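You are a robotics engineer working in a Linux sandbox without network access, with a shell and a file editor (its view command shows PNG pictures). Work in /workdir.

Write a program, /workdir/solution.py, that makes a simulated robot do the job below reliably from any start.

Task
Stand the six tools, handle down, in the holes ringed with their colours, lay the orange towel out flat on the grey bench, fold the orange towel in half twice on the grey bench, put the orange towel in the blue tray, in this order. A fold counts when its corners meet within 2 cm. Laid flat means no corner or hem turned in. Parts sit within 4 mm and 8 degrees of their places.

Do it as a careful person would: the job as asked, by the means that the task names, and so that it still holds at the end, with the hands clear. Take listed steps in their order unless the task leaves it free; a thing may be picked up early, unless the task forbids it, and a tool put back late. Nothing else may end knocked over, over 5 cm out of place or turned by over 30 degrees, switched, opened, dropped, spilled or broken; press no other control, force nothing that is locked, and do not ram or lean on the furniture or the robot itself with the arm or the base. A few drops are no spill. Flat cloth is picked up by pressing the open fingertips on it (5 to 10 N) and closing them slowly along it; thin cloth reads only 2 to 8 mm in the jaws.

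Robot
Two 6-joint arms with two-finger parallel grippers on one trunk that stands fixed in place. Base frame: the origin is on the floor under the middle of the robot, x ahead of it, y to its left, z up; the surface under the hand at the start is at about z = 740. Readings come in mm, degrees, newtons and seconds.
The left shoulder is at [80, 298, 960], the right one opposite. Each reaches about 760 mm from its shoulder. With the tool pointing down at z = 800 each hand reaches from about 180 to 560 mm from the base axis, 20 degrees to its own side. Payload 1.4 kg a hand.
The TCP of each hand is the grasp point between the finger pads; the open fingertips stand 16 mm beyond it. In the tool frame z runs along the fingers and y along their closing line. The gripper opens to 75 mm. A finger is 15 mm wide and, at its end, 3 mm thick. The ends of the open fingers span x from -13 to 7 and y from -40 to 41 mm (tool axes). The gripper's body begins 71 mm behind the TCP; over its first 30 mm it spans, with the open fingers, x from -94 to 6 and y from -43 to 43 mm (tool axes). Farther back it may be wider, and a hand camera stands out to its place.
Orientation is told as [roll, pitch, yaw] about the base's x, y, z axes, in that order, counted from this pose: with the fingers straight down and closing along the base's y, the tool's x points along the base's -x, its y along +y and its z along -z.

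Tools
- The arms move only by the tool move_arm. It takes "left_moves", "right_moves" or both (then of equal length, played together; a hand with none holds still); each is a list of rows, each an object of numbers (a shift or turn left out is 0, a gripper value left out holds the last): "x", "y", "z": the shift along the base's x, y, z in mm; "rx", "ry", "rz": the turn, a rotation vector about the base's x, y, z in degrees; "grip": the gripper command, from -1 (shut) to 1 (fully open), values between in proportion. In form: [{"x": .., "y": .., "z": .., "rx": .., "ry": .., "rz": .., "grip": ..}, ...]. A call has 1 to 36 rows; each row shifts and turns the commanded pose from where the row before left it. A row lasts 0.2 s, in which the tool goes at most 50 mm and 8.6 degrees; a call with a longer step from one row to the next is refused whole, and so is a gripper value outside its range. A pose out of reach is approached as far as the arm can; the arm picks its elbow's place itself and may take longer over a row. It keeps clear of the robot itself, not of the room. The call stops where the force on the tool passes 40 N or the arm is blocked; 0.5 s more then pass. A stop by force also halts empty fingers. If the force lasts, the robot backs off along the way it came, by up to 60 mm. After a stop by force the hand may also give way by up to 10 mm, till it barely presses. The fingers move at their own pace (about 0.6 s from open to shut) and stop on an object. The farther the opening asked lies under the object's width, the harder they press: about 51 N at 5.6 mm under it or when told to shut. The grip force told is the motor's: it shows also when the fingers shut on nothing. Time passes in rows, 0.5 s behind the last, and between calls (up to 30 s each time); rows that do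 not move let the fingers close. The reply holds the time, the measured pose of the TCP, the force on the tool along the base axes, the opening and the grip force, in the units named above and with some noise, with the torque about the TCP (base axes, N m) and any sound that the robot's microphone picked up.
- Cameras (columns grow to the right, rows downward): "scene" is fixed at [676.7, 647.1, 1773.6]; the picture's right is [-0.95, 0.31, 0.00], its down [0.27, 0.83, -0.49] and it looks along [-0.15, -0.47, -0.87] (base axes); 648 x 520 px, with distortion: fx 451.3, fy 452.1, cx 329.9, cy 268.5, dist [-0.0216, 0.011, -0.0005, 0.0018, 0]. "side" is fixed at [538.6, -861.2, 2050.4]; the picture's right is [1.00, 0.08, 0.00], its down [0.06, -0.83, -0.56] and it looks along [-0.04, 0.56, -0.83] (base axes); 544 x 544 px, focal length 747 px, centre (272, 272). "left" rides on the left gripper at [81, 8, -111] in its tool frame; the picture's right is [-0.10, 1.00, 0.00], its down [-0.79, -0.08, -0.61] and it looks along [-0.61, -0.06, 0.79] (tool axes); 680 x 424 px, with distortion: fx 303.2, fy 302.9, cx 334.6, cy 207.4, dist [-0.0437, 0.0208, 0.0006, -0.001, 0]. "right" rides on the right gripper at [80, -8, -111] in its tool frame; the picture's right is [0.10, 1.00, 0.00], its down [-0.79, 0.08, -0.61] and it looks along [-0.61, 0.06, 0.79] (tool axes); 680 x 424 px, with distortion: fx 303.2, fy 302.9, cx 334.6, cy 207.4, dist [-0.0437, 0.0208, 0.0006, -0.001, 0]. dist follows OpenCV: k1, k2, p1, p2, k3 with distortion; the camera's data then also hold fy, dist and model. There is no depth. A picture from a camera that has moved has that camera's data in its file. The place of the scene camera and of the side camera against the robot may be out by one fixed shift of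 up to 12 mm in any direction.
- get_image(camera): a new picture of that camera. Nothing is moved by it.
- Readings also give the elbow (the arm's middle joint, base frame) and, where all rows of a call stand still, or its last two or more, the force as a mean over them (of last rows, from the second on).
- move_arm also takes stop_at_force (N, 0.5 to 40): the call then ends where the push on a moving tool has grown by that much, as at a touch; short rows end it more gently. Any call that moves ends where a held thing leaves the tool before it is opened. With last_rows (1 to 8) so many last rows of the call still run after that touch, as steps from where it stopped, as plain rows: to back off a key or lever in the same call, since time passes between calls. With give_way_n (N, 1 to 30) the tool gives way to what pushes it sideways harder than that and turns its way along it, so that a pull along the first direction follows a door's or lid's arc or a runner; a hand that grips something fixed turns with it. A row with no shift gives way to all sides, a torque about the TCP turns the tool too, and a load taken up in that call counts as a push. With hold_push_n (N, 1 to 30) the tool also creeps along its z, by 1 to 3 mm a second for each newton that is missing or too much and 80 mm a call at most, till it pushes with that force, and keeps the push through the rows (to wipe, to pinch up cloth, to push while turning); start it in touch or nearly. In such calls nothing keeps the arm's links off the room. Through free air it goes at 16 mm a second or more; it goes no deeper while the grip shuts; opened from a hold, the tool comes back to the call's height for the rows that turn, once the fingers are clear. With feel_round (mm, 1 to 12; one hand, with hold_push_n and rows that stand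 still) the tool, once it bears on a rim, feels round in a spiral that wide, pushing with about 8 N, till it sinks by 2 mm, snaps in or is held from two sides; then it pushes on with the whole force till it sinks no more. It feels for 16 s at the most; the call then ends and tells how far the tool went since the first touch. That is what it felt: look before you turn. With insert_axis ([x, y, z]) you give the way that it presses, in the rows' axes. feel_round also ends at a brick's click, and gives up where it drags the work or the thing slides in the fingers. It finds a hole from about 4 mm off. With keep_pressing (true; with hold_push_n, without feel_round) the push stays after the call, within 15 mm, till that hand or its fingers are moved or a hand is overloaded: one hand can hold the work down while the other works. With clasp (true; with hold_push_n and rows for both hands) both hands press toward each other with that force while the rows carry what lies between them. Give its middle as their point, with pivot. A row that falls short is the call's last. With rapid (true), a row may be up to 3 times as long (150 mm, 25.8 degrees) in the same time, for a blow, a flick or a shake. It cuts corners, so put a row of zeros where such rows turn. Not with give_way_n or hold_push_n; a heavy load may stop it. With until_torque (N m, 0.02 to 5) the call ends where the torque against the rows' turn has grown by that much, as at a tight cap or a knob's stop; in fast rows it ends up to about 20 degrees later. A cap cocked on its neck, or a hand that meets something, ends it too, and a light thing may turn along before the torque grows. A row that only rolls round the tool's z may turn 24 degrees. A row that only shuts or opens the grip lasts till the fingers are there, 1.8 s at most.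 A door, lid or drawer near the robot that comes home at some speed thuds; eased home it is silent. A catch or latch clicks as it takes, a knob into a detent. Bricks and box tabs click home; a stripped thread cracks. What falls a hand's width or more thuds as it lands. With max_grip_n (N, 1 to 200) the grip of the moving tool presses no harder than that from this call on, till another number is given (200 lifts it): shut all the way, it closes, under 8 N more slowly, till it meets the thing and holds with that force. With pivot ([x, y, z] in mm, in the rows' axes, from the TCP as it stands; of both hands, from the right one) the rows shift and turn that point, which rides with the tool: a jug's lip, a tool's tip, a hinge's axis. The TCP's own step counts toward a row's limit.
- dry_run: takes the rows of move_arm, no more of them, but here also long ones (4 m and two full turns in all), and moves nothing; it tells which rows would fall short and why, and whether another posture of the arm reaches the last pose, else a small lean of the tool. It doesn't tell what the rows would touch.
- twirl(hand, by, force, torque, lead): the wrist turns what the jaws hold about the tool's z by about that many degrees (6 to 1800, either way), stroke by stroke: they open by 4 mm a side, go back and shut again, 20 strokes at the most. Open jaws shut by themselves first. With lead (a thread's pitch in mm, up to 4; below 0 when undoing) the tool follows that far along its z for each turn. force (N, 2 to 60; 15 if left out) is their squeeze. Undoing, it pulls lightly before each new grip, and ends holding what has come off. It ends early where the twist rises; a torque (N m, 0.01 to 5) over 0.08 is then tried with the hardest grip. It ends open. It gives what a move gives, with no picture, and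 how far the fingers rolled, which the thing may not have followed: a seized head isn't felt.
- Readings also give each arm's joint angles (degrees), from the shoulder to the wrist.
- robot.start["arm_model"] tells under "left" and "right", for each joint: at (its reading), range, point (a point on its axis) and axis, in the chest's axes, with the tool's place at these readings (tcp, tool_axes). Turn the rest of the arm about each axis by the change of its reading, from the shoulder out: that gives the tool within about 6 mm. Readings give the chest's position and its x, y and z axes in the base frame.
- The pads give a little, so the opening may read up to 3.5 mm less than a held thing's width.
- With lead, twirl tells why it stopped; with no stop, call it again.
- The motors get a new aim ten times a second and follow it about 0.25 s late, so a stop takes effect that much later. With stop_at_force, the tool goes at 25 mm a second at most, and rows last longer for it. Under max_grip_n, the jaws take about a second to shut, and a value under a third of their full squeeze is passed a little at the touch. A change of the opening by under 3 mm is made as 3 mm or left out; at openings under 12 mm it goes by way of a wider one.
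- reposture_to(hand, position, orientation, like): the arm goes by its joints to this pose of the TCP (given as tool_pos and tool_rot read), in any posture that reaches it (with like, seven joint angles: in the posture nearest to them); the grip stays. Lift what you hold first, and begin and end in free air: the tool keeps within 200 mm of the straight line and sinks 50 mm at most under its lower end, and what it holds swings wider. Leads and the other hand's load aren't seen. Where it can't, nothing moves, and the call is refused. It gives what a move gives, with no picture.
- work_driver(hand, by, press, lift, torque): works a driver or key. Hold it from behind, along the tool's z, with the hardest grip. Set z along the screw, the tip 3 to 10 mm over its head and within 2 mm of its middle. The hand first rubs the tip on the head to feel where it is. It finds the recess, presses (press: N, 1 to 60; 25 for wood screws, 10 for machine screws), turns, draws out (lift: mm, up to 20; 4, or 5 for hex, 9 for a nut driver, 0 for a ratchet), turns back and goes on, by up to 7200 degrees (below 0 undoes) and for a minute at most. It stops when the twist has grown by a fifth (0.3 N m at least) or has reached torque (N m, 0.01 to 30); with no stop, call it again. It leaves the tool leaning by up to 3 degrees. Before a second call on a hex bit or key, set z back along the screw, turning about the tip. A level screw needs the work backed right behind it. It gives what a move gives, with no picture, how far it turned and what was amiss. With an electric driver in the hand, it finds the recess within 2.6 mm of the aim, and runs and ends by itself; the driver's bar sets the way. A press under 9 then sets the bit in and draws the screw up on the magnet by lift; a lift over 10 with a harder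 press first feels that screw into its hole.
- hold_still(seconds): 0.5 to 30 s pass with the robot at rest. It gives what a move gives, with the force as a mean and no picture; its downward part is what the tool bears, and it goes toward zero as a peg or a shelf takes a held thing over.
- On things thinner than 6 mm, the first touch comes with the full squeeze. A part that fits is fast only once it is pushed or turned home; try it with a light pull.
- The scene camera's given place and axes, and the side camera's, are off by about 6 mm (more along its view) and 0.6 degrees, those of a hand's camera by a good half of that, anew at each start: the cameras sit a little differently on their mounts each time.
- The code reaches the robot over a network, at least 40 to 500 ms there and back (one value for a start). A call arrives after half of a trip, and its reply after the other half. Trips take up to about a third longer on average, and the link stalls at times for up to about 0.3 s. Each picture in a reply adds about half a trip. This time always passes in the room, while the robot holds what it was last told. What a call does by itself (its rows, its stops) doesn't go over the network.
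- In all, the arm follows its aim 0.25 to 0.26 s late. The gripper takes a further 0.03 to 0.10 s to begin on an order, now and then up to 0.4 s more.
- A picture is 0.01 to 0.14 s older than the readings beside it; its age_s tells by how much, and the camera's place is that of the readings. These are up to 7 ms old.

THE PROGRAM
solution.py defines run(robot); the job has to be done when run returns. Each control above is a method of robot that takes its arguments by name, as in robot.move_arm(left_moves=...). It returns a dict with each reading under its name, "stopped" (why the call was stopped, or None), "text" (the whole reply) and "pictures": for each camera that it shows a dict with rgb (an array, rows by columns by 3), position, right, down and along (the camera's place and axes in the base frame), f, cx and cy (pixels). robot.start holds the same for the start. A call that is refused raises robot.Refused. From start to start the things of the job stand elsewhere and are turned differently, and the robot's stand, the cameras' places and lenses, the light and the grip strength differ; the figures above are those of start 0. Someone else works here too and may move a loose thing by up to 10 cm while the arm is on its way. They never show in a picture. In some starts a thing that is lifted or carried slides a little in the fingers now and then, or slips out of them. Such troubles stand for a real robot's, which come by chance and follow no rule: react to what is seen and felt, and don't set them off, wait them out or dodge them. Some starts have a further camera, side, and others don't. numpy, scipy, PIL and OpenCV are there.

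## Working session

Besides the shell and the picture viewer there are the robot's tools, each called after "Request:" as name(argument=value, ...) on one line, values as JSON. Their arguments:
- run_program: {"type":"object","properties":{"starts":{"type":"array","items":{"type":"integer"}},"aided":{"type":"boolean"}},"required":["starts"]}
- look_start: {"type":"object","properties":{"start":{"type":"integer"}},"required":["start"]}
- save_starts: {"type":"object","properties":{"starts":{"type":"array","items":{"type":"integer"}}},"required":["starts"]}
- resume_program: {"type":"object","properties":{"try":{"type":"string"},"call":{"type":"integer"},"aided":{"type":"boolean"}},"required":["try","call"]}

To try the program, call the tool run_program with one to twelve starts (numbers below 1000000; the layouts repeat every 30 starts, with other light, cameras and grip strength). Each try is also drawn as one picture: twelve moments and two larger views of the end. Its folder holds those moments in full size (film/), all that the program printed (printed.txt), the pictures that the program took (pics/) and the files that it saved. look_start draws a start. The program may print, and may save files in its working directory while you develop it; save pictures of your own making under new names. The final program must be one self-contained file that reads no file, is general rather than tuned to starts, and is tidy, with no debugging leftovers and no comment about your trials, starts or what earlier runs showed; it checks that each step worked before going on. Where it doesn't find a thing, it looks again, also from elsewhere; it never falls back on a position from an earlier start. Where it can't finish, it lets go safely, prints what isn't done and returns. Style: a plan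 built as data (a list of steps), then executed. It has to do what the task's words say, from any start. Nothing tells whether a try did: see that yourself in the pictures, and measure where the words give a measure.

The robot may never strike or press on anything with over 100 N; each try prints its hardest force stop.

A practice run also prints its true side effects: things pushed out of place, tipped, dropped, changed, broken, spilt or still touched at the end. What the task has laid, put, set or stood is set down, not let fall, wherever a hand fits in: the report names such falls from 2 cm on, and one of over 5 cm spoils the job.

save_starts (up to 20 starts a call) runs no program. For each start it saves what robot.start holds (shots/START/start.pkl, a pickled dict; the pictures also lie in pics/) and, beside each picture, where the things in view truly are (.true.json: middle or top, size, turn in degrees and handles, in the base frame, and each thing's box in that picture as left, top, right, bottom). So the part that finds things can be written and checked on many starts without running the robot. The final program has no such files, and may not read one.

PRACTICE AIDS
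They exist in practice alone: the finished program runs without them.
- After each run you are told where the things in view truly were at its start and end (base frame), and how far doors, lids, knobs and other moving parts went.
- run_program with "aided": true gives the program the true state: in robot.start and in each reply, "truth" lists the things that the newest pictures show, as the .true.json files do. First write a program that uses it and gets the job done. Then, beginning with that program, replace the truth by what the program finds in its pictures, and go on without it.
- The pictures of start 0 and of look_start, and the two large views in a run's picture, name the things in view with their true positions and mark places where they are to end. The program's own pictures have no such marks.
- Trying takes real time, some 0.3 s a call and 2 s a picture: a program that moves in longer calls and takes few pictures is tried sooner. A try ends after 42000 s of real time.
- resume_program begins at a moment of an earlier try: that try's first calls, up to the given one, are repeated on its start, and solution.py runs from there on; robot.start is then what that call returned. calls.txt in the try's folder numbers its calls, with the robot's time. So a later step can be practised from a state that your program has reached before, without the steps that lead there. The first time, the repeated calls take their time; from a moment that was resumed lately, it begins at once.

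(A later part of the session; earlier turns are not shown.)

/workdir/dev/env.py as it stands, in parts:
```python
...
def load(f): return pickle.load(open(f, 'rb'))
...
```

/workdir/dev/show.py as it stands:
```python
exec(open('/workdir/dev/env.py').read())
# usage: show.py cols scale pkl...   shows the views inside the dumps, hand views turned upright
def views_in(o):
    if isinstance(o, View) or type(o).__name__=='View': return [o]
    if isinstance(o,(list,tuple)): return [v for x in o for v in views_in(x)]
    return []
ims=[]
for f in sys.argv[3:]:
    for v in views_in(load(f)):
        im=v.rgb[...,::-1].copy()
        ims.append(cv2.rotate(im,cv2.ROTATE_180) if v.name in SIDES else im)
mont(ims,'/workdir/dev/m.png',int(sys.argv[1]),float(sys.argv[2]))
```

View /workdir/dev/m.png

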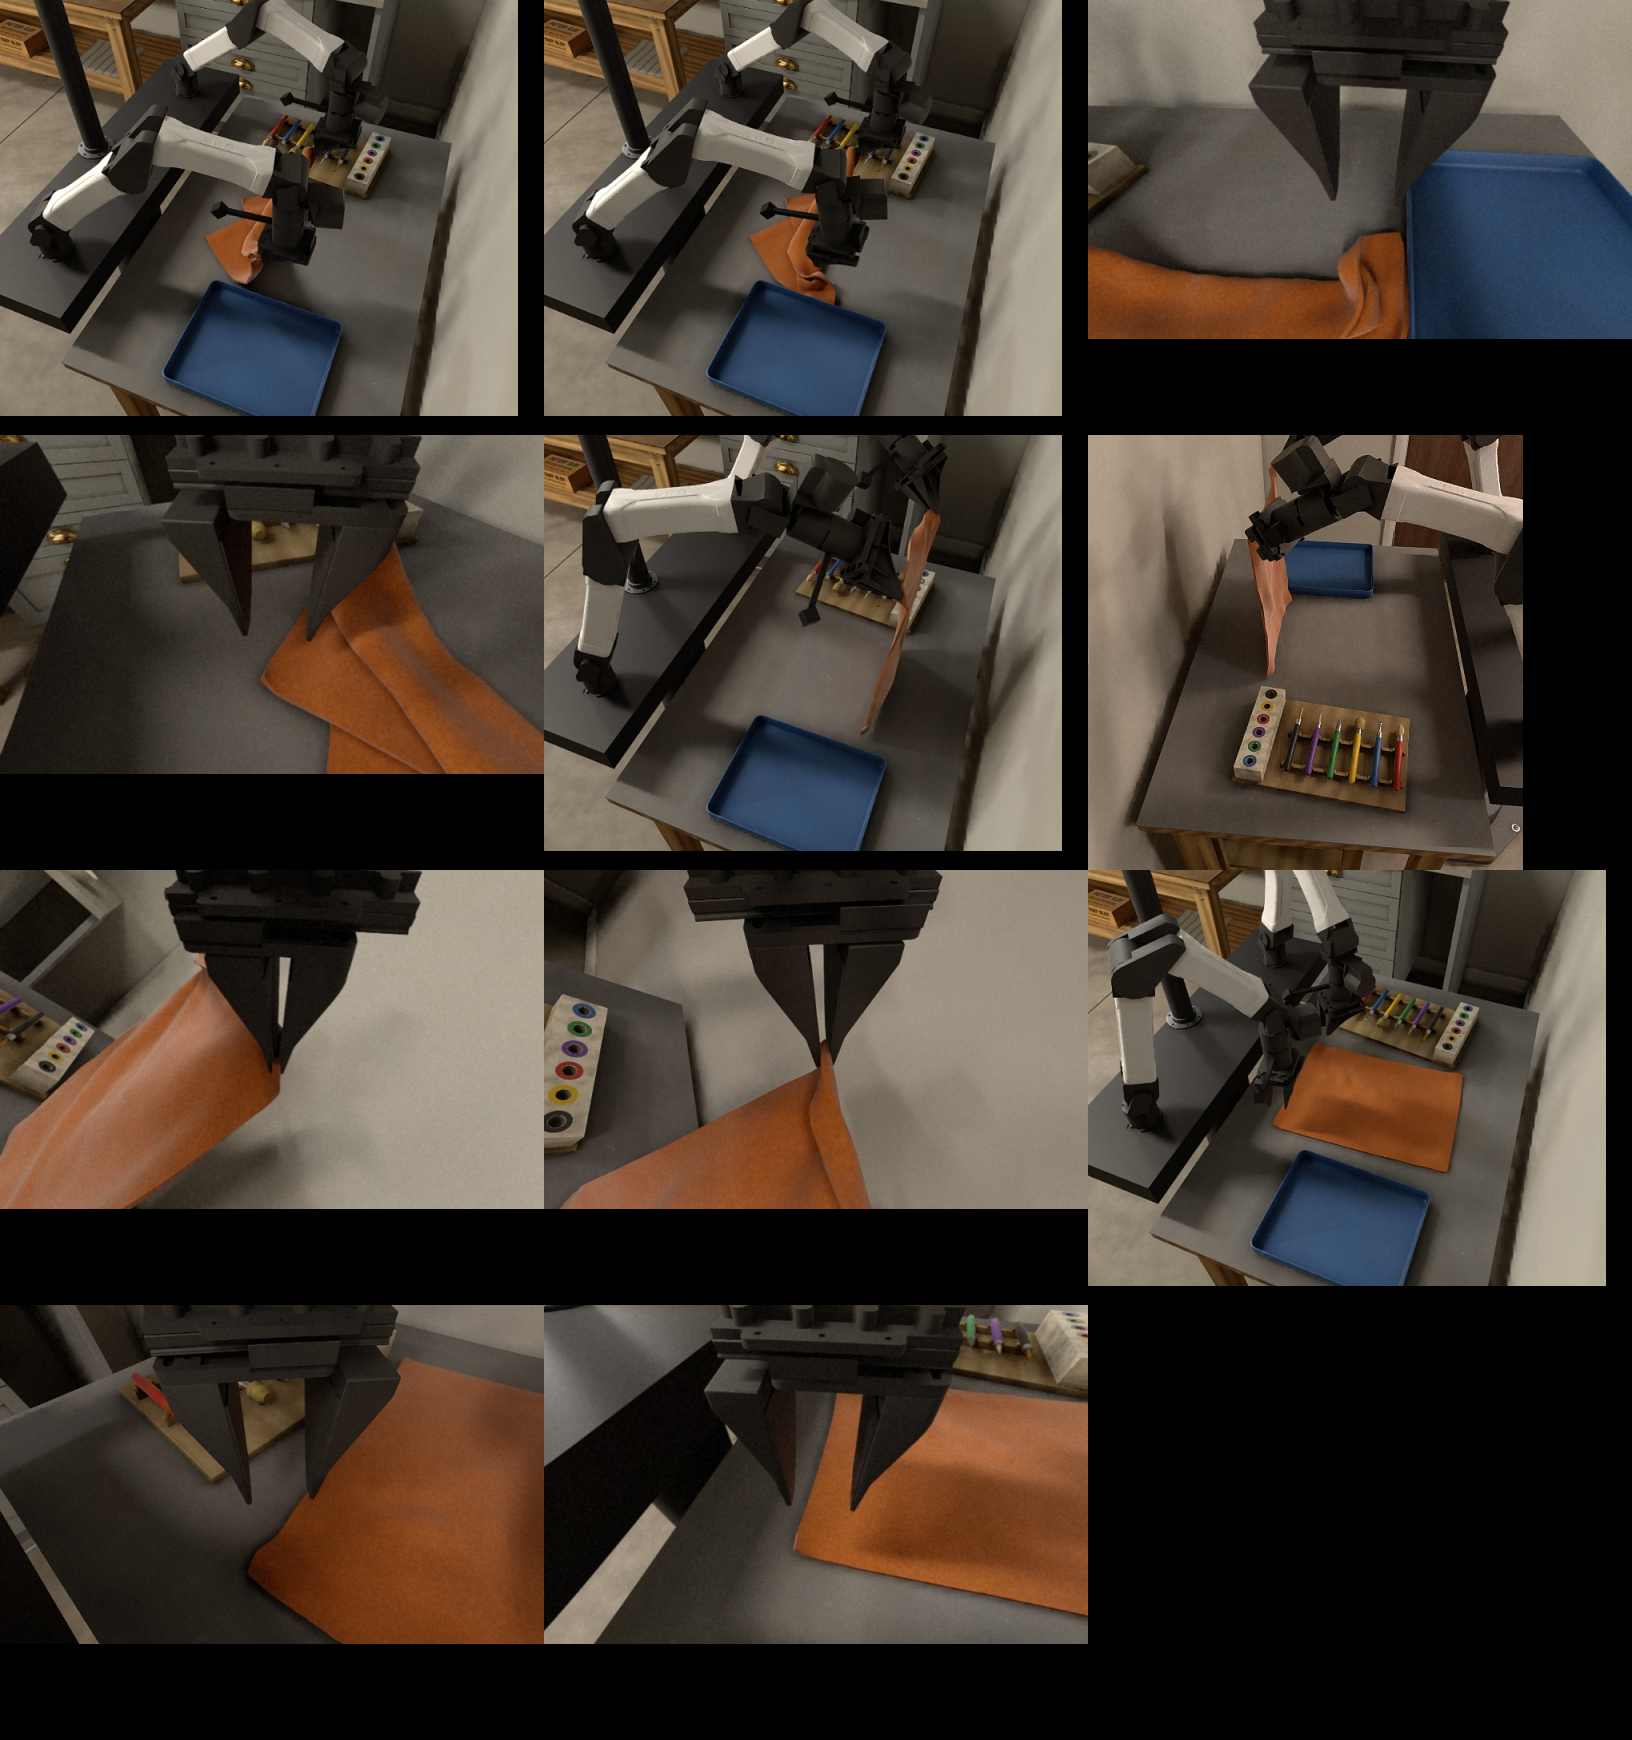

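```bash
cd /workdir; for r in 022 029 033 044 045; do echo == $r; sed -n '/^def run/,$p' runs/${r}_start6/solution.py | cut -c1-220; grep -v "carry\|travel" runs/${r}_start6/log.txt | cut -c1-330 | head -14; done
```

```text
== 022
def run(robot):
    robot = Spy(robot)
    scene, = RESTORE(robot, '/workdir/runs/016_start6/cp_91.pkl'); rig = scene.rig; L, R = rig.left, rig.right
    carry(scene, {L: [(P(700, 138, 1165), 70)], R: [(P(700, -138, 1165), 70)]}, rest=4)
    carry(scene, {L: [(P(635, 138, 1105), 70), (P(315, 138, 775), 50), (P(283, 138, 750), 45)], R: [(P(635, -138, 1105), 70), (P(315, -138, 775), 95), (P(283, -138, 750), 100)]}, speed=110, rest=2)
    off(scene, [L, R])
    SNAP(rig, 'flat', ['scene', 'left', 'right'])
    CHECKPOINT('flat', scene)
    c = TOWEL()
    grips = {}
    for arm, k, n1, n2 in ((L, 0, 1, 3), (R, 1, 0, 2)):
        inward = heading(unit(c[n1] - c[k]) + unit(c[n2] - c[k]))
        cost, grips[arm] = pinch_pose(scene, arm, at_height(c[k] + 28 * along(inward), BENCH), inward, None)
    travel(scene, {a: raised(p, 40) for a, p in grips.items()}, openings={L: 42, R: 42})
    pinch(rig, grips)
    t = {a: tips_of(a.pose) for a in grips}
    LOG(t[L], t[R])
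    carry(scene, {a: [(at_height(t[a], 770), 45 * a.side), (P(275, t[a][1], 990), 60 * a.side), (P(280, t[a][1], 925), 70 * a.side), (P(340, t[a][1], 880), 85 * a.side)] for a in grips}, speed=110, rest=3)
    SNAP(rig, 'over', ['scene', 'left', 'right'])
    CHECKPOINT('over', scene)
    c = TOWEL()
    ways = {}
    for arm, k, n in ((L, 3, 2), (R, 2, 3)):
        side = unit((c[n] - c[k]) * [1, 1, 0]); back = np.cross(side, UP) * arm.side
        goal = at_height(c[k] + 28 * side + 28 * back, BENCH + 14)
        LOG(goal)
        ways[arm] = [(goal + 20 * back + 60 * UP, 100 * arm.side), (goal, 110 * arm.side)]
    carry(scene, ways, speed=80, rest=3)
    LOG(tips_of(L.pose), tips_of(R.pose), L.width, R.width)
    SNAP(rig, 'down', ['scene', 'left', 'right'])
    off(scene, [L, R])
    SNAP(rig, 'off', ['scene', 'left', 'right'])
    CHECKPOINT('half', scene)
 172.7 #98 SNAP 1 flat [[246, 138, 743], [264, -150, 750], [679, -123, 743], [648, 172, 747]] 1.0 752.0 {}
 172.7 #98 checkpoint flat
 185.4 #104   press [-0.6  1.6  2.4] [-0.   2.6 13.6] [-0.9 -1.9  0.3] [-3.1 -2.8  7.5]
 194.8 #105   shut [ 4.2 -6.5  2.5] [ 0.8  1.3 12.8] 0.0 [7.3 4.1 0.5] [-1.2 -0.9  5.6] 4.8
 194.8 #105 [271.6 112.6 742.4] [ 290.1 -124.7  740.5]
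 200.7 #109 SNAP 2 over [[189, -85, 743], [329, -128, 871], [568, -195, 746], [511, 91, 747]] 0.68 891.0 {}
 200.7 #109 checkpoint over
 200.7 #109 [489.   58.1 754. ]
 200.7 #109 [ 535.1 -173.   754. ]
 206.1 #110 [489.3  53.2 754.2] [ 536.6 -166.9  758. ] 0.0 4.6
 206.1 #113 SNAP 3 down [[309, -76, 745], [525, -173, 757], [584, -191, 743], [509, 93, 747]] 0.51 785.0 {}
 209.8 #118 SNAP 4 off [[309, -76, 745], [569, -175, 775], [584, -191, 743], [509, 93, 747]] 0.52 786.0 {}
 209.8 #118 checkpoint half
== 029
def run(robot):
    robot = Spy(robot)
    scene, = RESTORE(robot, '/workdir/runs/022_start6/cp_98.pkl'); rig = scene.rig; L, R = rig.left, rig.right
    rig.look('scene'); c = TOWEL()
    a, b = at_height((c[0] + c[3]) / 2, BENCH), at_height((c[1] + c[2]) / 2, BENCH)
    u = unit(a - b); y = heading(u); m = (a + b) / 2 + 6 * along(y - 90); gap = 210
    axes = {L: hand_axes(180, 14), R: hand_axes(0, 14)}
    grips = {k: (tips_at(m + k.side * gap / 2 * u, rz(y) @ axes[k]), np.zeros(3)) for k in axes}
    LOG([(k.slack(p), scene.room(k, p, 60, grips[rig.other(k)][0])) for k, (p, _) in grips.items()])
    travel(scene, {a: raised(p, 50) for a, (p, _) in grips.items()}, openings={L: 60, R: 60})
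    pinch(rig, grips, 60)
    SNAP(rig, 'shut', ['left'])
    h = 130; spine = P(345, -72, 0)
    ridge(scene, gap, [(m[0], m[1], 955, y)] + drag(spine, h, [(245, 215)]), axes, speed=110, rest=4)
    SNAP(rig, 'hang', ['scene', 'side'])
    CHECKPOINT('hang', scene)
    ridge(scene, gap, drag(spine, h, [(232, 182), (138, 132), (30, 28), (0, 14)]), axes, speed=100, rest=2)
    off(scene, [L, R], 45)
    SNAP(rig, 'half', ['scene', 'side'])
    CHECKPOINT('half', scene)
    c = TOWEL()
    u = unit((c[0] + c[3] - c[1] - c[2]) * [1, 1, 0]); y = heading(u) - 90; gap = 164
    m = at_height(c.mean(0) - 99 * along(y), BENCH) - 4 * u
    axes = {L: hand_axes(180, 18), R: hand_axes(0, 26)}
    grips = {k: (tips_at(m + k.side * gap / 2 * along(y), rz(y) @ axes[k]), np.zeros(3)) for k in axes}
    LOG(m, y, [(k.slack(p), scene.room(k, p, 70, grips[rig.other(k)][0])) for k, (p, _) in grips.items()])
    travel(scene, {a: raised(p, 50) for a, (p, _) in grips.items()}, openings={L: 70, R: 70})
    pinch(rig, grips, 70)
    SNAP(rig, 'shut', ['left', 'right'])
    h = 90; spine = P(330, -20, 0); axes = {L: hand_axes(180, 22), R: hand_axes(0, 22)}
    ridge(scene, gap, [(m[0], m[1], 900, y)] + drag(spine, h, [(200, 160)]), axes, speed=110, rest=4)
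    SNAP(rig, 'hang', ['scene', 'side'])
    CHECKPOINT('hang', scene)
    ridge(scene, gap, drag(spine, h, [(190, 128), (110, 85), (35, 30), (0, 18)]), axes, speed=90, rest=2)
    SNAP(rig, 'down', ['scene', 'left', 'right'])
    CHECKPOINT('down', scene)
    off(scene, [L, R], 45)
    travel(scene, {L: rest_pose(L), R: tips_at(P(450, -100, 870), hand_axes(20, 0))})
    SNAP(rig, 'quarter', ['scene', 'right'])
    CHECKPOINT('quarter', scene)
 173.0 #99 [(np.float64(50.74550077880169), np.float64(35.90094187221189)), (np.float64(43.86636200473238), np.float64(35.90094187221189))]
 187.4 #105   shut [ 5.6 -4.5  3.5] [-1.5 -0.1  6.5] 4.4 [-1.7  0.5 -1.7] [-2.9  0.3  3.8] 3.8
 187.4 #106 SNAP 1 shut [[274, 143, 743], [289, -150, 750], [659, -125, 743], [626, 170, 747]] 0.9 764.0 {}
 193.1 #109 SNAP 2 hang [[395, 155, 777], [612, -37, 761], [620, -32, 765], [448, 200, 776]] 0.11 964.0 {}
 193.1 #109 checkpoint hang
 201.3 #114 SNAP 3 half [[367, 155, 743], [576, -55, 743], [582, -51, 747], [373, 159, 750]] 0.51 765.0 {}
 201.3 #114 checkpoint half
 201.3 #114 [407.2 -20.7 740. ] 44.86 [(np.float64(12.353484748334793), np.float64(35.189091102920656)), (np.float64(40.080328555160435), np.float64(33.255379713069146))]
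 215.9 #119   shut [ 4.3 -2.8  3.7] [-2.3  0.5  9.8] 9.0 [0.7 6.5 1. ] [-1.5 -1.6  4.8] 7.1
 215.9 #121 SNAP 4 shut [[389, 145, 743], [560, -29, 743], [565, -26, 748], [400, 143, 750]] 0.42 777.0 {}
 221.6 #124 SNAP 5 hang [[529, 65, 751], [534, 71, 787], [555, 77, 797], [506, 83, 780]] 0.1 934.0 {}
 221.6 #124 checkpoint hang
 227.0 #128 SNAP 6 down [[473, 65, 745], [452, 71, 760], [454, 73, 765], [410, 75, 743]] 0.24 789.0 {}
 227.0 #128 checkpoint down
== 033
def run(robot):
    global PINCH_FORCE
    robot = Spy(robot)
    scene, = RESTORE(robot, '/workdir/runs/029_start6/cp_109.pkl'); rig = scene.rig; L, R = rig.left, rig.right
    axes = {L: hand_axes(180, 14), R: hand_axes(0, 14)}; gap = 210
    h = 172; spine = P(378, -115, 0)
    ridge(scene, gap, drag(spine, h, [(255, 205)]), axes, speed=130, rest=4)
    ridge(scene, gap, drag(spine, h, [(235, 182), (138, 138), (30, 32), (0, 14)]), axes, speed=110, rest=2)
    off(scene, [L, R], 45)
    SNAP(rig, 'half', ['scene', 'side'])
    CHECKPOINT('half', scene)
 205.3 #115 SNAP 1 half [[247, 73, 743], [542, 39, 743], [545, 44, 748], [252, 77, 751]] 0.49 767.0 {}
 205.3 #115 checkpoint half
== 044
def run(robot):
    robot = Spy(robot)
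    scene, = RESTORE(robot, '/workdir/runs/033_start6/cp_115.pkl'); rig = scene.rig; L, R = rig.left, rig.right
    foldover(scene, 42, 54, 15, lean=21)
 205.5 #116 [(np.float64(35.70506361478331), np.float64(21.163886485802465)), (np.float64(21.650362167813228), np.float64(11.785621706909723))] u [-15.  282.  284.4 -10.5] v [-2.3 -2.7  2.7  2.3] z [743. 743. 748. 751.] pairs [ 10.2   7.7 297.  294.9 299.4 292.6]
 219.5 #122   shut [12.2 -5.6  2.6] [-0.5  1.6 14.2] 6.9 [6.6 6.  2. ] [-2.6 -1.6 14.4] 3.1
 219.5 #124 SNAP 1 shut [[276, 68, 744], [531, 47, 743], [534, 52, 748], [275, 71, 780]] 0.47 780.0 {}
 219.5 #124 [array([14.8, 75.9,  3.2]), array([  5.7, -72.3,   2.9])] [6.9, 3.1] u [ 14.4 270.1 272.5  13. ] v [-6.   2.   7.3 -3.2] z [744. 743. 748. 780.] pairs [ 36.1   7.7 255.9 261.7 258.5 259.8]
 219.5 #124 checkpoint shut
 222.4 #127 SNAP 2 apex [[269, 68, 861], [473, 66, 743], [475, 71, 748], [272, 71, 896]] 0.38 896.0 {}
 222.4 #127 checkpoint apex
 222.4 #127 s at apex 199.18 122.38
 226.6 #130 SNAP 3 down [[434, 67, 768], [483, 63, 743], [486, 68, 748], [446, 68, 800]] 0.26 800.0 {}
 226.6 #130 [array([-35.9,  77.6,  25. ]), array([-35.8, -76.6,  24. ])] u [-38.9  10.3  12.7 -27.1] v [-2.7 -1.1  4.2 -0.3] z [768. 743. 748. 800.] pairs [34.2  7.7 55.2 65.6 55.7 68.1]
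 226.6 #130 checkpoint down
 227.8 #133 SNAP 4 open [[430, 68, 768], [482, 64, 743], [485, 68, 748], [454, 64, 799]] 0.27 799.0 {}
 231.6 #136 SNAP 5 off [[538, 46, 766], [546, 35, 743], [551, 38, 748], [556, 41, 755]] 0.28 772.0 {}
 231.6 #136 18.68 u [66.8 76.  80.7 85.3] v [ 4.9 -5.2 -1.6  1.9] z [766. 743. 748. 755.] pairs [21.7  7.7 26.7  9.1 23.6 16.7]
== 045
def run(robot):
    robot = Spy(robot)
    scene, = RESTORE(robot, '/workdir/runs/044_start6/cp_130.pkl'); rig = scene.rig; L, R = rig.left, rig.right
    rig.look('scene'); c = TOWEL(); end = at_height(c[1], BENCH)
    y = heading(tips_of(L.pose) - tips_of(R.pose)); u = along(y - 90)
    start = {a: a.pose for a in (L, R)}
    def step(s, z, opening, tag):
        rig.move({a: [(p + s * u + z * UP, Rr)] for a, (p, Rr) in start.items()}, speed=60, openings={L: opening, R: opening}, rest=3)
        SNAP(rig, tag, ['left', 'right'])
        LOG(SPREAD(), *REACH(u, end), [(tips_of(a.pose) - end) @ np.array([u, along(y), UP]).T for a in start])
    step(12, 10, 50, 'open')
    step(35, 16, 50, 'half')
    step(65, 20, 50, 'swept')
    step(65, 70, 50, 'off')
    CHECKPOINT('off', scene)
 228.6 #134 SNAP 1 open [[465, 62, 775], [483, 63, 743], [486, 68, 748], [475, 64, 781]] 0.27 781.0 {}
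 228.6 #134 21.84 u [-17.8   0.    2.4  -8.1] v [-3.6 -0.6  4.7 -0.5] z [775. 743. 748. 781.] pairs [11.8  7.7 36.7 35.  34.7 38.8] [array([-32.3, -22.6,  36.7]), array([ -33.6, -169.6,   36.6])]
 230.5 #137 SNAP 2 half [[471, 61, 764], [483, 64, 743], [486, 68, 748], [489, 64, 756]] 0.27 777.0 {}
 230.5 #137 18.25 u [-11.7  -0.1   2.4   5.8] v [-4.5 -0.2  4.1  0.5] z [764. 743. 748. 756.] pairs [19.9  7.1 24.4  9.4 23.  14.3] [array([ -9.9, -22.3,  43.6]), array([ -11.2, -171.4,   42. ])]
 232.5 #140 SNAP 3 swept [[470, 67, 759], [481, 67, 743], [484, 71, 748], [488, 67, 753]] 0.27 775.0 {}
 232.5 #140 18.0 u [-13.4  -2.4   0.1   4.5] v [-2.2 -1.   3.3 -0.2] z [759. 743. 748. 753.] pairs [19.   7.1 19.4  7.5 18.2 12.2] [array([ -0.2, -14.7,  15.7]), array([  18. , -170.9,   47. ])]
 235.2 #143 SNAP 4 off [[469, 66, 764], [481, 67, 743], [484, 71, 748], [488, 67, 756]] 0.27 774.0 {}
 235.2 #143 19.03 u [-14.2  -2.4   0.1   4.5] v [-3.  -0.7  3.6  0.1] z [764. 743. 748. 756.] pairs [20.6  7.1 24.2  9.8 22.5 14.8] [array([ 10.4, -19.8,  44.1]), array([  18. , -171.3,   94.5])]
 235.2 #143 checkpoint off
```

```bash
cd /workdir; python3 dev/show.py 3 0.8 runs/033_start6/d001_half.pkl runs/044_start6/d00[123]*.pkl runs/045_start6/d004_off.pkl; ls runs/044_start6
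```

```text
calls.txt
cp_124.pkl
cp_127.pkl
cp_130.pkl
cp_136.pkl
d001_shut.pkl
d002_apex.pkl
d003_down.pkl
d004_open.pkl
d005_off.pkl
film
film.png
log.txt
pics
printed.txt
solution.py
```

View /workdir/dev/m.png

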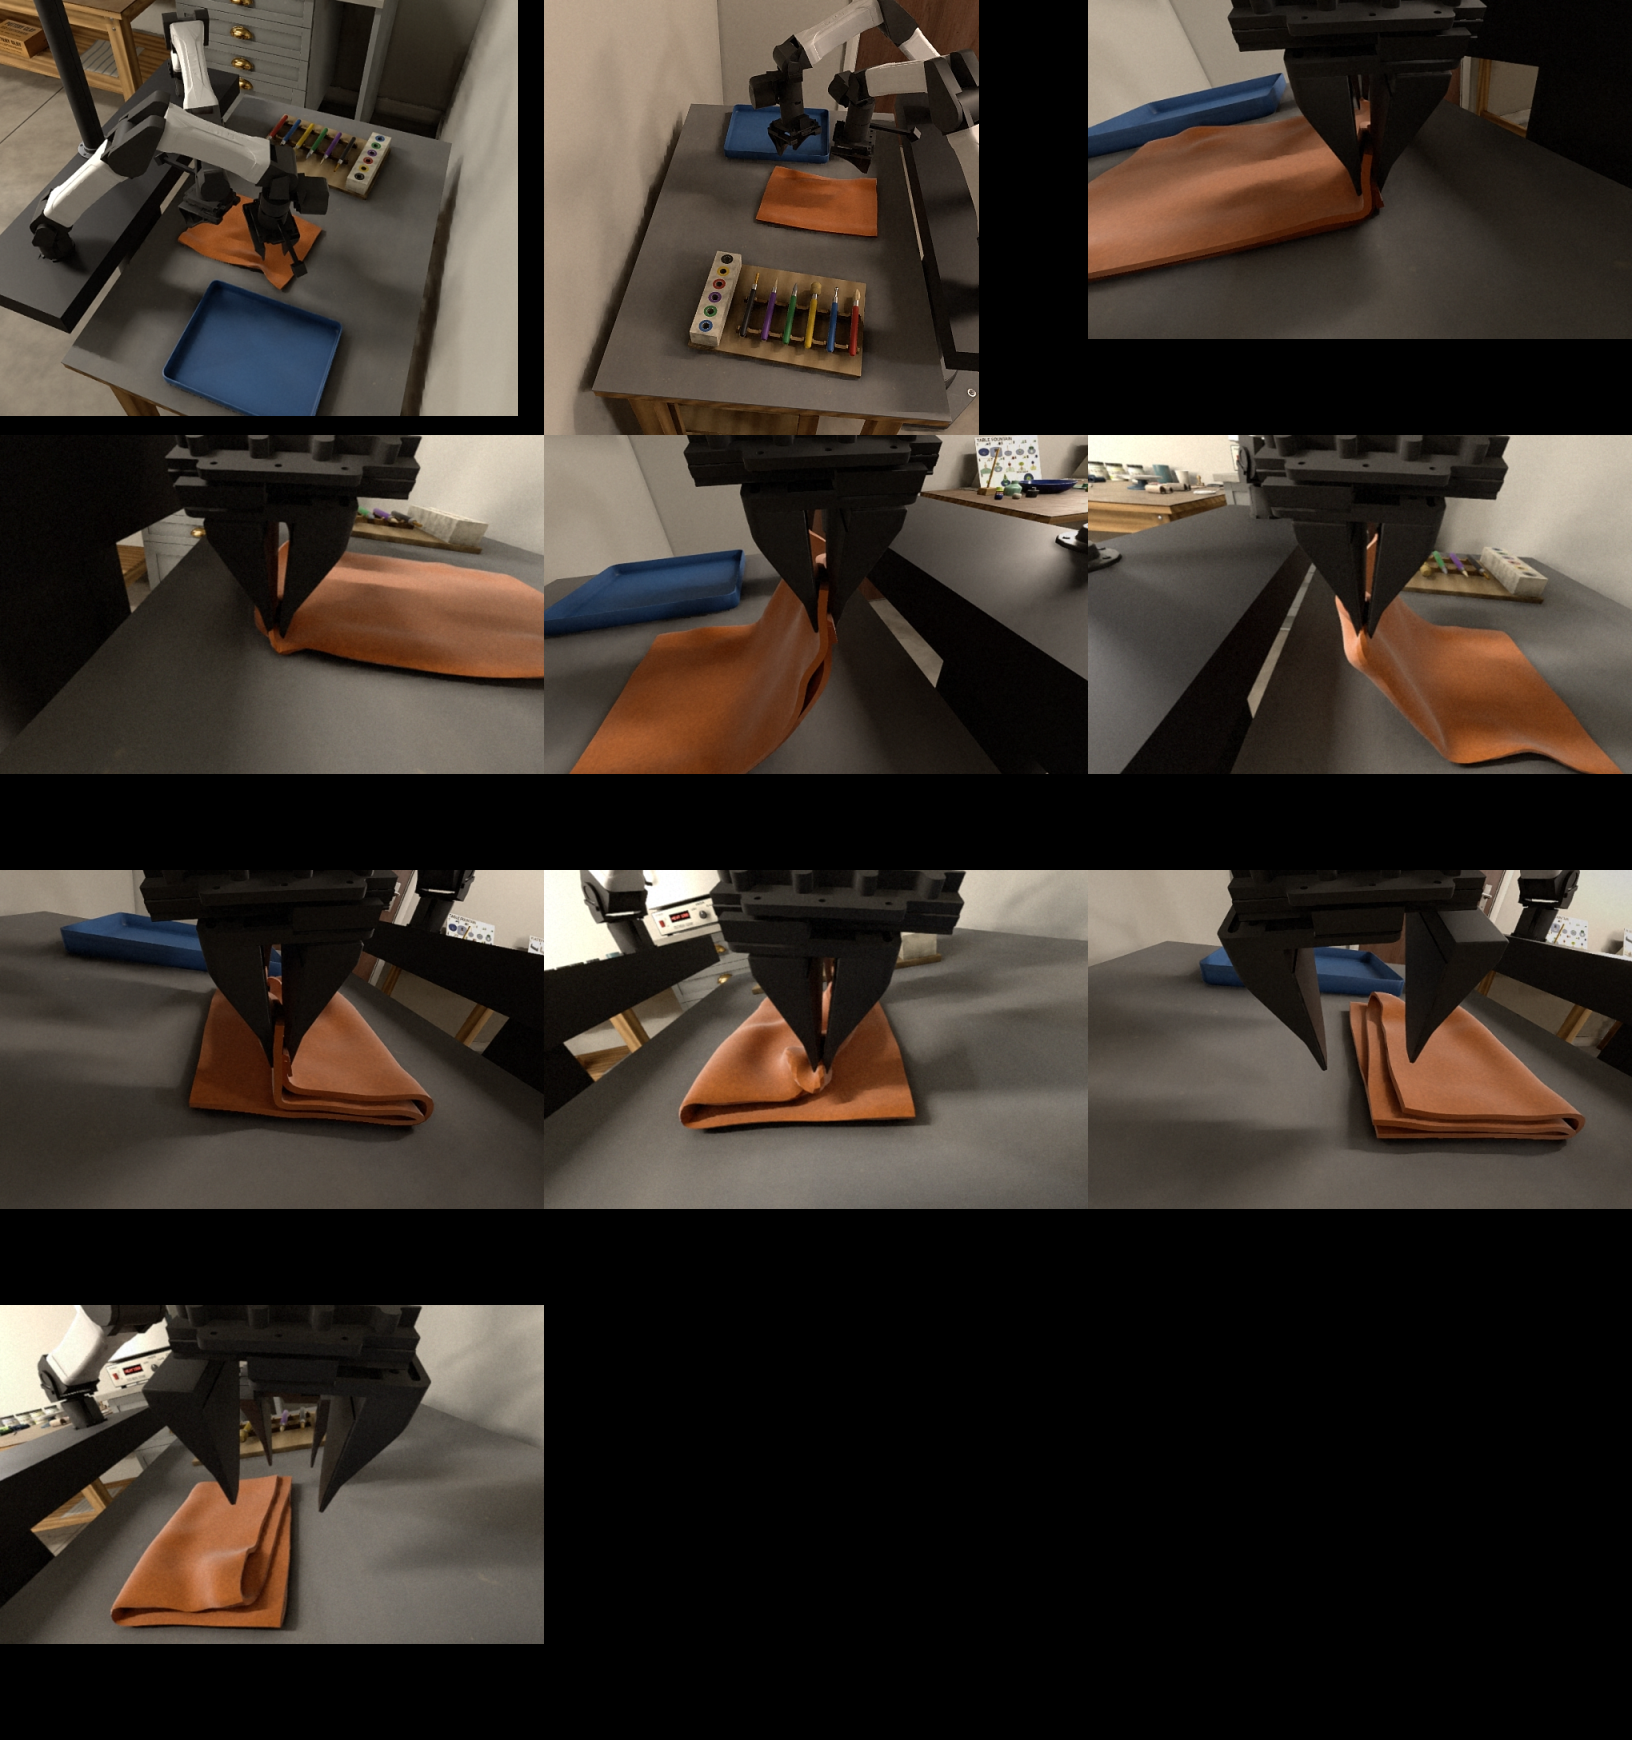

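```bash
cd /workdir; ls runs | tr '\n' ' '; for r in 023 024 025 026 027 028; do d=$(ls -d runs/${r}_*); echo == $d; sed -n '/^def run/,$p' $d/solution.py | grep -n "pinch\|VARIANT\|for " | cut -c1-200; grep "shut\|VARIANT\|width" $d/log.txt | cut -c1-170 | head -6; done; python3 - <<'E'
import json,glob,numpy as np
for s in range(20):
    t=json.load(open(f'/workdir/shots/{s}/pics/000_scene.true.json'))['things']
    d={o['name']:o for o in t}
    def rect(c,yaw,half):
        a=np.radians(yaw);R=np.array([[np.cos(a),-np.sin(a)],[np.sin(a),np.cos(a)]])
        return np.array(c[:2])+np.array([[1,1],[1,-1],[-1,-1],[-1,1]])*half@R.T
    b=d['tool board'];B=rect(b['centre'],b['yaw'],[110,170]);tr=d['blue tray'];T=rect(tr.get('centre',tr.get('top')),tr['yaw'],[120,150])
    st=d['tool stand'];S=rect(st['centre'],st['yaw'],[104,27]);be=d['grey bench'];E=rect(be['top'],be['yaw'],np.array(be['size'])/2)
    k=S[:,1].argsort()[:2]
    print(s,'board miny',B[B[:,1].argmin()].round(),'minx',B[:,0].min().round(),'stand end',S[k].mean(0).round(),'tray maxy',T[T[:,1].argmax()].round(),'x',T[:,0].min().round(),'gap',(B[:,1].min()-T[:,1].max()).round(),'bench x',E[:,0].min().round(),E[:,0].max().round(),'y',E[:,1].min().round(),'A',d['orange towel']['own_corners'][2])
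E
```

```text
002_start0 003_start0 004_start0 004_start2 004_start7 005_start1 006_start1 007_start1 008_start0 008_start1 008_start2 008_start3 008_start4 008_start9 009_start5 009_start6 009_start7 009_start9 010_start8 010_start9 011_start6 012_start6 013_start6 014_start6 015_start6 016_start6 017_start6 018_start6 019_start6 020_start6 021_start6 022_start6 023_start6 024_start6 025_start6 026_start6 027_start6 028_start6 029_start6 030_start6 031_start6 032_start6 033_start6 034_start6 035_start6 036_start6 037_start6 038_start6 039_start6 040_start6 041_start6 042_start6 043_start6 044_start6 045_start6 046_start6 047_start6 == runs/023_start6
4:    for inside, opening, force in ((28, 42, 5), (30, 70, 5), (45, 72, 5)):
8:        for arm, k, n1, n2 in ((L, 0, 1, 3), (R, 1, 0, 2)):
10:            cost, grips[arm] = pinch_pose(scene, arm, at_height(c[k] + inside * along(inward), BENCH), inward, None)
11:        rig.move({a: [raised(p, 40)] for a, p in grips.items()}, openings={L: opening, R: opening})
12:        rig.move({arm: [raised(pose, 22)] for arm, pose in grips.items()}, rest=2)
13:        rig.settle({arm: raised(pose, 22) for arm, pose in grips.items()}, 2.5, weights=(1, 1, 0.3), tries=2)
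14:        rig.move({arm: [raised(pose, 3)] for arm, pose in grips.items()}, speed=45, rest=1)
15:        LOG('  low', *[x for arm, pose in grips.items() for x in (arm.pose[0] - pose[0], arm.force, tilt(arm))])
16:        rig.move({arm: [raised(pose, 1)] for arm, pose in grips.items()}, push=-force * UP, rest=2)
17:        for w in list(np.linspace(opening, 13, 4)) + [0]:
19:            tremble = {arm: [arm.aim + [0, 0.12 * (k % 2 - 0.5), 0, 0, 0, 0] for k in range(len(steps))] for arm in grips}
21:            LOG('  at', w, *[x for arm, pose in grips.items() for x in (arm.pose[0] - pose[0], arm.force, tilt(arm), arm.width)])
23:        rig.move({a: [raised(a.pose, 25)] for a in grips}, speed=50, rest=2)
25:        rig.move({a: [raised(a.pose, -18)] for a in grips}, speed=50, rest=1)
== runs/024_start6
6:    for arm, k, n1, n2 in ((L, 0, 1, 3), (R, 1, 0, 2)):
8:        cost, pose = pinch_pose(scene, arm, at_height(c[k] + 37 * along(inward), BENCH), inward, None)
10:    rig.move({a: [raised(p, 50)] for a, (p, _) in grips.items()}, openings={L: 66, R: 66})
11:    pinch(rig, grips)
13:    t = {a: tips_of(a.pose) for a in grips}
15:    carry(scene, {a: [(at_height(t[a], 770), 45 * a.side), (P(275, t[a][1], 975), 60 * a.side), (P(280, t[a][1], 910), 70 * a.side), (P(340, t[a][1], 860), 85 * a.side)] for a in grips}, speed=110,
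20:    for arm, k, n in ((L, 3, 2), (R, 2, 3)):
 186.8 #105   shut [-2.2  3.4  3.1] [-2.9  3.1  9.1] 3.8 [-1.1 -5.1  0.3] [-2.4 -2.5  5.4] 4.4
 186.8 #107 SNAP 1 shut [[288, 101, 741], [303, -110, 741], [676, -123, 743], [647, 172, 747]] 0.95 766.0 {}
== runs/025_start6
7:    for point, shift in ((P(400, -40, 740), 0),):
8:        cost, pose = pinch_pose(scene, R, point, 90, None)
10:        pinch(rig, {R: (pose, np.zeros(3))}, 74)
 221.5 #131   shut [-0.5  1.1  1.7] [-1.1 -1.   8.9] 8.4
 221.5 #132 SNAP 2 shut [[478, 83, 772], [502, -161, 749], [501, -162, 743], [486, 111, 747]] 0.43 781.0 {}
== runs/026_start6
8:    travel(scene, {a: raised(p, 50) for a, (p, _) in grips.items()}, openings={L: 74, R: 74})
9:    pinch(rig, grips, 74)
11:    t = {a: tips_of(a.pose) for a in grips}; w = length(t[L] - t[R]) / 2
12:    carry(scene, {a: [(at_height(t[a], 945), 90 * a.side), (P(570, a.side * w, 940), 90 * a.side)] for a in grips}, speed=110, rest=4)
15:    carry(scene, {a: [(P(x, a.side * w, z), 90 * a.side) for x, z in ((550, 915), (450, 865), (340, 765), (305, 754))] for a in grips}, speed=100, rest=2)
 187.7 #104   shut [ 1.5 -2.3  2.3] [-3.8  1.5  6.6] 6.7 [-1.4  1.4 -0.3] [1.1 0.6 2.2] 6.9
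 187.7 #106 SNAP 1 shut [[277, 140, 743], [299, -154, 750], [643, -128, 743], [615, 167, 747]] 0.85 762.0 {}
== runs/027_start6
8:    travel(scene, {a: raised(p, 50) for a, (p, _) in grips.items()}, openings={R: 74})
9:    pinch(rig, grips, 74)
17:    for yy, z in ((100, 872), (50, 852), (0, 830), (-85, 768), (-105, 758)):
 217.3 #124   shut [ 0.6 -1.   2.5] [-2.1 -1.7  6.4] 9.0
 217.3 #125 SNAP 1 shut [[479, 104, 744], [447, -141, 743], [460, -148, 743], [489, 100, 746]] 0.39 780.0 {}
== runs/028_start6
11:    for d in (10, 20, 40, 60):
0 board miny [328. 129.] minx 305.0 stand end [632. 168.] tray maxy [ 654. -140.] x 354.0 gap 269.0 bench x 205.0 855.0 y -470.0 A [629.0, -75.0, 748.0]
1 board miny [642.  96.] minx 306.0 stand end [609. 108.] tray maxy [ 649. -229.] x 349.0 gap 325.0 bench x 205.0 855.0 y -520.0 A [628.0, -125.0, 747.0]
2 board miny [560. 136.] minx 220.0 stand end [527. 143.] tray maxy [ 361. -281.] x 353.0 gap 417.0 bench x 205.0 855.0 y -570.0 A [628.0, -175.0, 747.0]
3 board miny [545. 118.] minx 208.0 stand end [512. 130.] tray maxy [ 418. -250.] x 410.0 gap 368.0 bench x 155.0 805.0 y -570.0 A [578.0, -175.0, 747.0]
4 board miny [316. 220.] minx 304.0 stand end [621. 241.] tray maxy [ 572. -198.] x 273.0 gap 418.0 bench x 205.0 855.0 y -470.0 A [628.0, -75.0, 747.0]
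5 board miny [529. 126.] minx 189.0 stand end [496. 135.] tray maxy [ 234. -185.] x 213.0 gap 312.0 bench x 155.0 805.0 y -470.0 A [579.0, -75.0, 747.0]
6 board miny [624. 185.] minx 285.0 stand end [590. 194.] tray maxy [ 363. -194.] x 359.0 gap 379.0 bench x 155.0 805.0 y -470.0 A [578.0, -75.0, 747.0]
7 board miny [293. 139.] minx 262.0 stand end [595. 188.] tray maxy [ 223. -190.] x 185.0 gap 329.0 bench x 155.0 805.0 y -520.0 A [578.0, -125.0, 747.0]
8 board miny [557.  86.] minx 238.0 stand end [526. 104.] tray maxy [ 338. -178.] x 321.0 gap 264.0 bench x 205.0 855.0 y -520.0 A [628.0, -124.0, 747.0]
9 board miny [380.  98.] minx 305.0 stand end [666. 209.] tray maxy [ 565. -190.] x 271.0 gap 288.0 bench x 205.0 855.0 y -520.0 A [628.0, -125.0, 747.0]
10 board miny [259. 221.] minx 247.0 stand end [564. 243.] tray maxy [ 521. -137.] x 234.0 gap 359.0 bench x 155.0 805.0 y -470.0 A [578.0, -75.0, 747.0]Traceback (most recent call last):
  File "<stdin>", line 9, in <module>
KeyError: 'grey bench'
```

```bash
cd /workdir; cat > dev/layouts.py <<'E'
import json,glob,numpy as np
def rect(c,yaw,half):
    a=np.radians(yaw);R=np.array([[np.cos(a),-np.sin(a)],[np.sin(a),np.cos(a)]])
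    return np.array(c[:2])+np.array([[1,1],[1,-1],[-1,-1],[-1,1]])*half@R.T
def things(s):
    d={}
    for f in sorted(glob.glob(f'/workdir/shots/{s}/pics/000_*.true.json')):
        for o in json.load(open(f))['things']: d[o['name']]=o
    return d
if __name__=='__main__':
  for s in range(10,20):
    d=things(s)
    b=d['tool board'];B=rect(b['centre'],b['yaw'],[110,170]);tr=d['blue tray'];T=rect(tr.get('centre',tr.get('top')),tr['yaw'],[120,150])
    st=d['tool stand'];S=rect(st['centre'],st['yaw'],[104,27]);be=d.get('grey bench');E=rect(be['top'],be['yaw'],np.array(be['size'])/2) if be else np.zeros((4,2))
    k=S[:,1].argsort()[:2]
    print(s,'board miny',B[B[:,1].argmin()].round(),'minx',B[:,0].min().round(),'stand end',S[k].mean(0).round(),'tray maxy',T[T[:,1].argmax()].round(),'x',T[:,0].min().round(),'gap',(B[:,1].min()-T[:,1].max()).round(),'bench x',E[:,0].min().round(),E[:,0].max().round(),'y',E[:,1].min().round(),'A',d['orange towel']['own_corners'][2])
E
python3 dev/layouts.py; grep -v "carry\|travel" runs/023_start6/log.txt | grep "at 0\|SNAP\|lift" | cut -c1-200; grep -v "carry\|travel" runs/024_start6/log.txt | cut -c1-200;  python3 dev/show.py 3 0.7 runs/024_start6/d00[123]*.pkl
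```

```text
10 board miny [259. 221.] minx 247.0 stand end [564. 243.] tray maxy [ 521. -137.] x 234.0 gap 359.0 bench x 155.0 805.0 y -470.0 A [578.0, -75.0, 747.0]
11 board miny [609. 132.] minx 272.0 stand end [575. 142.] tray maxy [ 718. -181.] x 419.0 gap 313.0 bench x 0.0 0.0 y 0.0 A [629.0, -74.0, 747.0]
12 board miny [227. 143.] minx 223.0 stand end [533. 154.] tray maxy [ 559. -117.] x 260.0 gap 260.0 bench x 155.0 805.0 y -470.0 A [578.0, -74.0, 747.0]
13 board miny [569. 162.] minx 238.0 stand end [537. 175.] tray maxy [ 310. -151.] x 289.0 gap 313.0 bench x 155.0 805.0 y -470.0 A [578.0, -75.0, 747.0]
14 board miny [237. 163.] minx 233.0 stand end [543. 175.] tray maxy [ 174. -241.] x 132.0 gap 404.0 bench x 105.0 755.0 y -570.0 A [528.0, -175.0, 747.0]
15 board miny [238. 181.] minx 226.0 stand end [542. 203.] tray maxy [ 735. -215.] x 435.0 gap 397.0 bench x 205.0 855.0 y -520.0 A [628.0, -125.0, 747.0]
16 board miny [665. 151.] minx 325.0 stand end [631. 159.] tray maxy [ 567. -178.] x 267.0 gap 329.0 bench x 255.0 905.0 y -470.0 A [678.0, -74.0, 747.0]
17 board miny [527. 136.] minx 187.0 stand end [493. 143.] tray maxy [ 261. -250.] x 211.0 gap 387.0 bench x 155.0 805.0 y -570.0 A [578.0, -175.0, 747.0]
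18 board miny [592. 108.] minx 255.0 stand end [559. 119.] tray maxy [ 696. -213.] x 399.0 gap 321.0 bench x 205.0 855.0 y -520.0 A [628.0, -125.0, 747.0]
19 board miny [359. 110.] minx 332.0 stand end [662. 154.] tray maxy [ 524. -172.] x 234.0 gap 282.0 bench x 205.0 855.0 y -520.0 A [628.0, -125.0, 747.0]
 190.9 #117   at 0 [ 4.6 -4.   2.4] [-0.7  0.7 16. ] -1.39 0.0 [6.2 5.6 0.2] [-2.1 -0.   5.9] 1.19 3.4
 192.6 #122 SNAP 6 up [[237, 138, 743], [285, -129, 761], [672, -122, 743], [644, 173, 747]] 0.99 780.0 {}
 211.5 #145   at 0 [ 14.6 -12.2   1.3] [ 0.4 -0.8 10.6] -4.96 4.8 [10.9 12.4  0.9] [-1.   0.6  3.7] 3.01 4.0
 213.2 #150 SNAP 12 up [[261, 120, 767], [280, -102, 773], [652, -115, 743], [626, 179, 747]] 0.96 795.0 {}
 232.1 #173   at 0 [ 5.9 -6.   2.2] [-1.3  0.6 15. ] -2.18 4.2 [6.9 7.4 0.6] [-2.5 -0.2  5.3] 1.64 4.2
 233.8 #178 SNAP 18 up [[265, 112, 760], [276, -106, 762], [635, -112, 743], [613, 182, 747]] 0.92 794.0 {}
 186.8 #105   shut [-2.2  3.4  3.1] [-2.9  3.1  9.1] 3.8 [-1.1 -5.1  0.3] [-2.4 -2.5  5.4] 4.4
 186.8 #107 SNAP 1 shut [[288, 101, 741], [303, -110, 741], [676, -123, 743], [647, 172, 747]] 0.95 766.0 {}
 186.8 #107 [291.8  99.7 743.1] [ 304.7 -107.1  740. ]
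 192.7 #111 SNAP 2 over [[323, 92, 841], [332, -108, 854], [512, -172, 743], [496, 123, 747]] 0.56 883.0 {}
 192.7 #111 checkpoint over
 192.7 #111 [452.7  72.6 756. ]
 192.7 #111 [ 463.5 -126.6  756. ]
 196.9 #112 [447.5  70.7 755.2] [ 462.1 -125.4  756.1] 3.1 4.2
 196.9 #115 SNAP 3 down [[429, 62, 751], [456, -129, 753], [513, -172, 743], [495, 122, 748]] 0.51 783.0 {}
 196.9 #115 checkpoint down
 198.5 #118 SNAP 4 open [[419, 63, 751], [455, -129, 752], [513, -172, 743], [491, 121, 748]] 0.51 791.0 {}
 201.5 #123 SNAP 5 off [[479, 85, 785], [514, -172, 749], [513, -172, 743], [492, 123, 748]] 0.51 785.0 {}
 201.5 #123 checkpoint half
```

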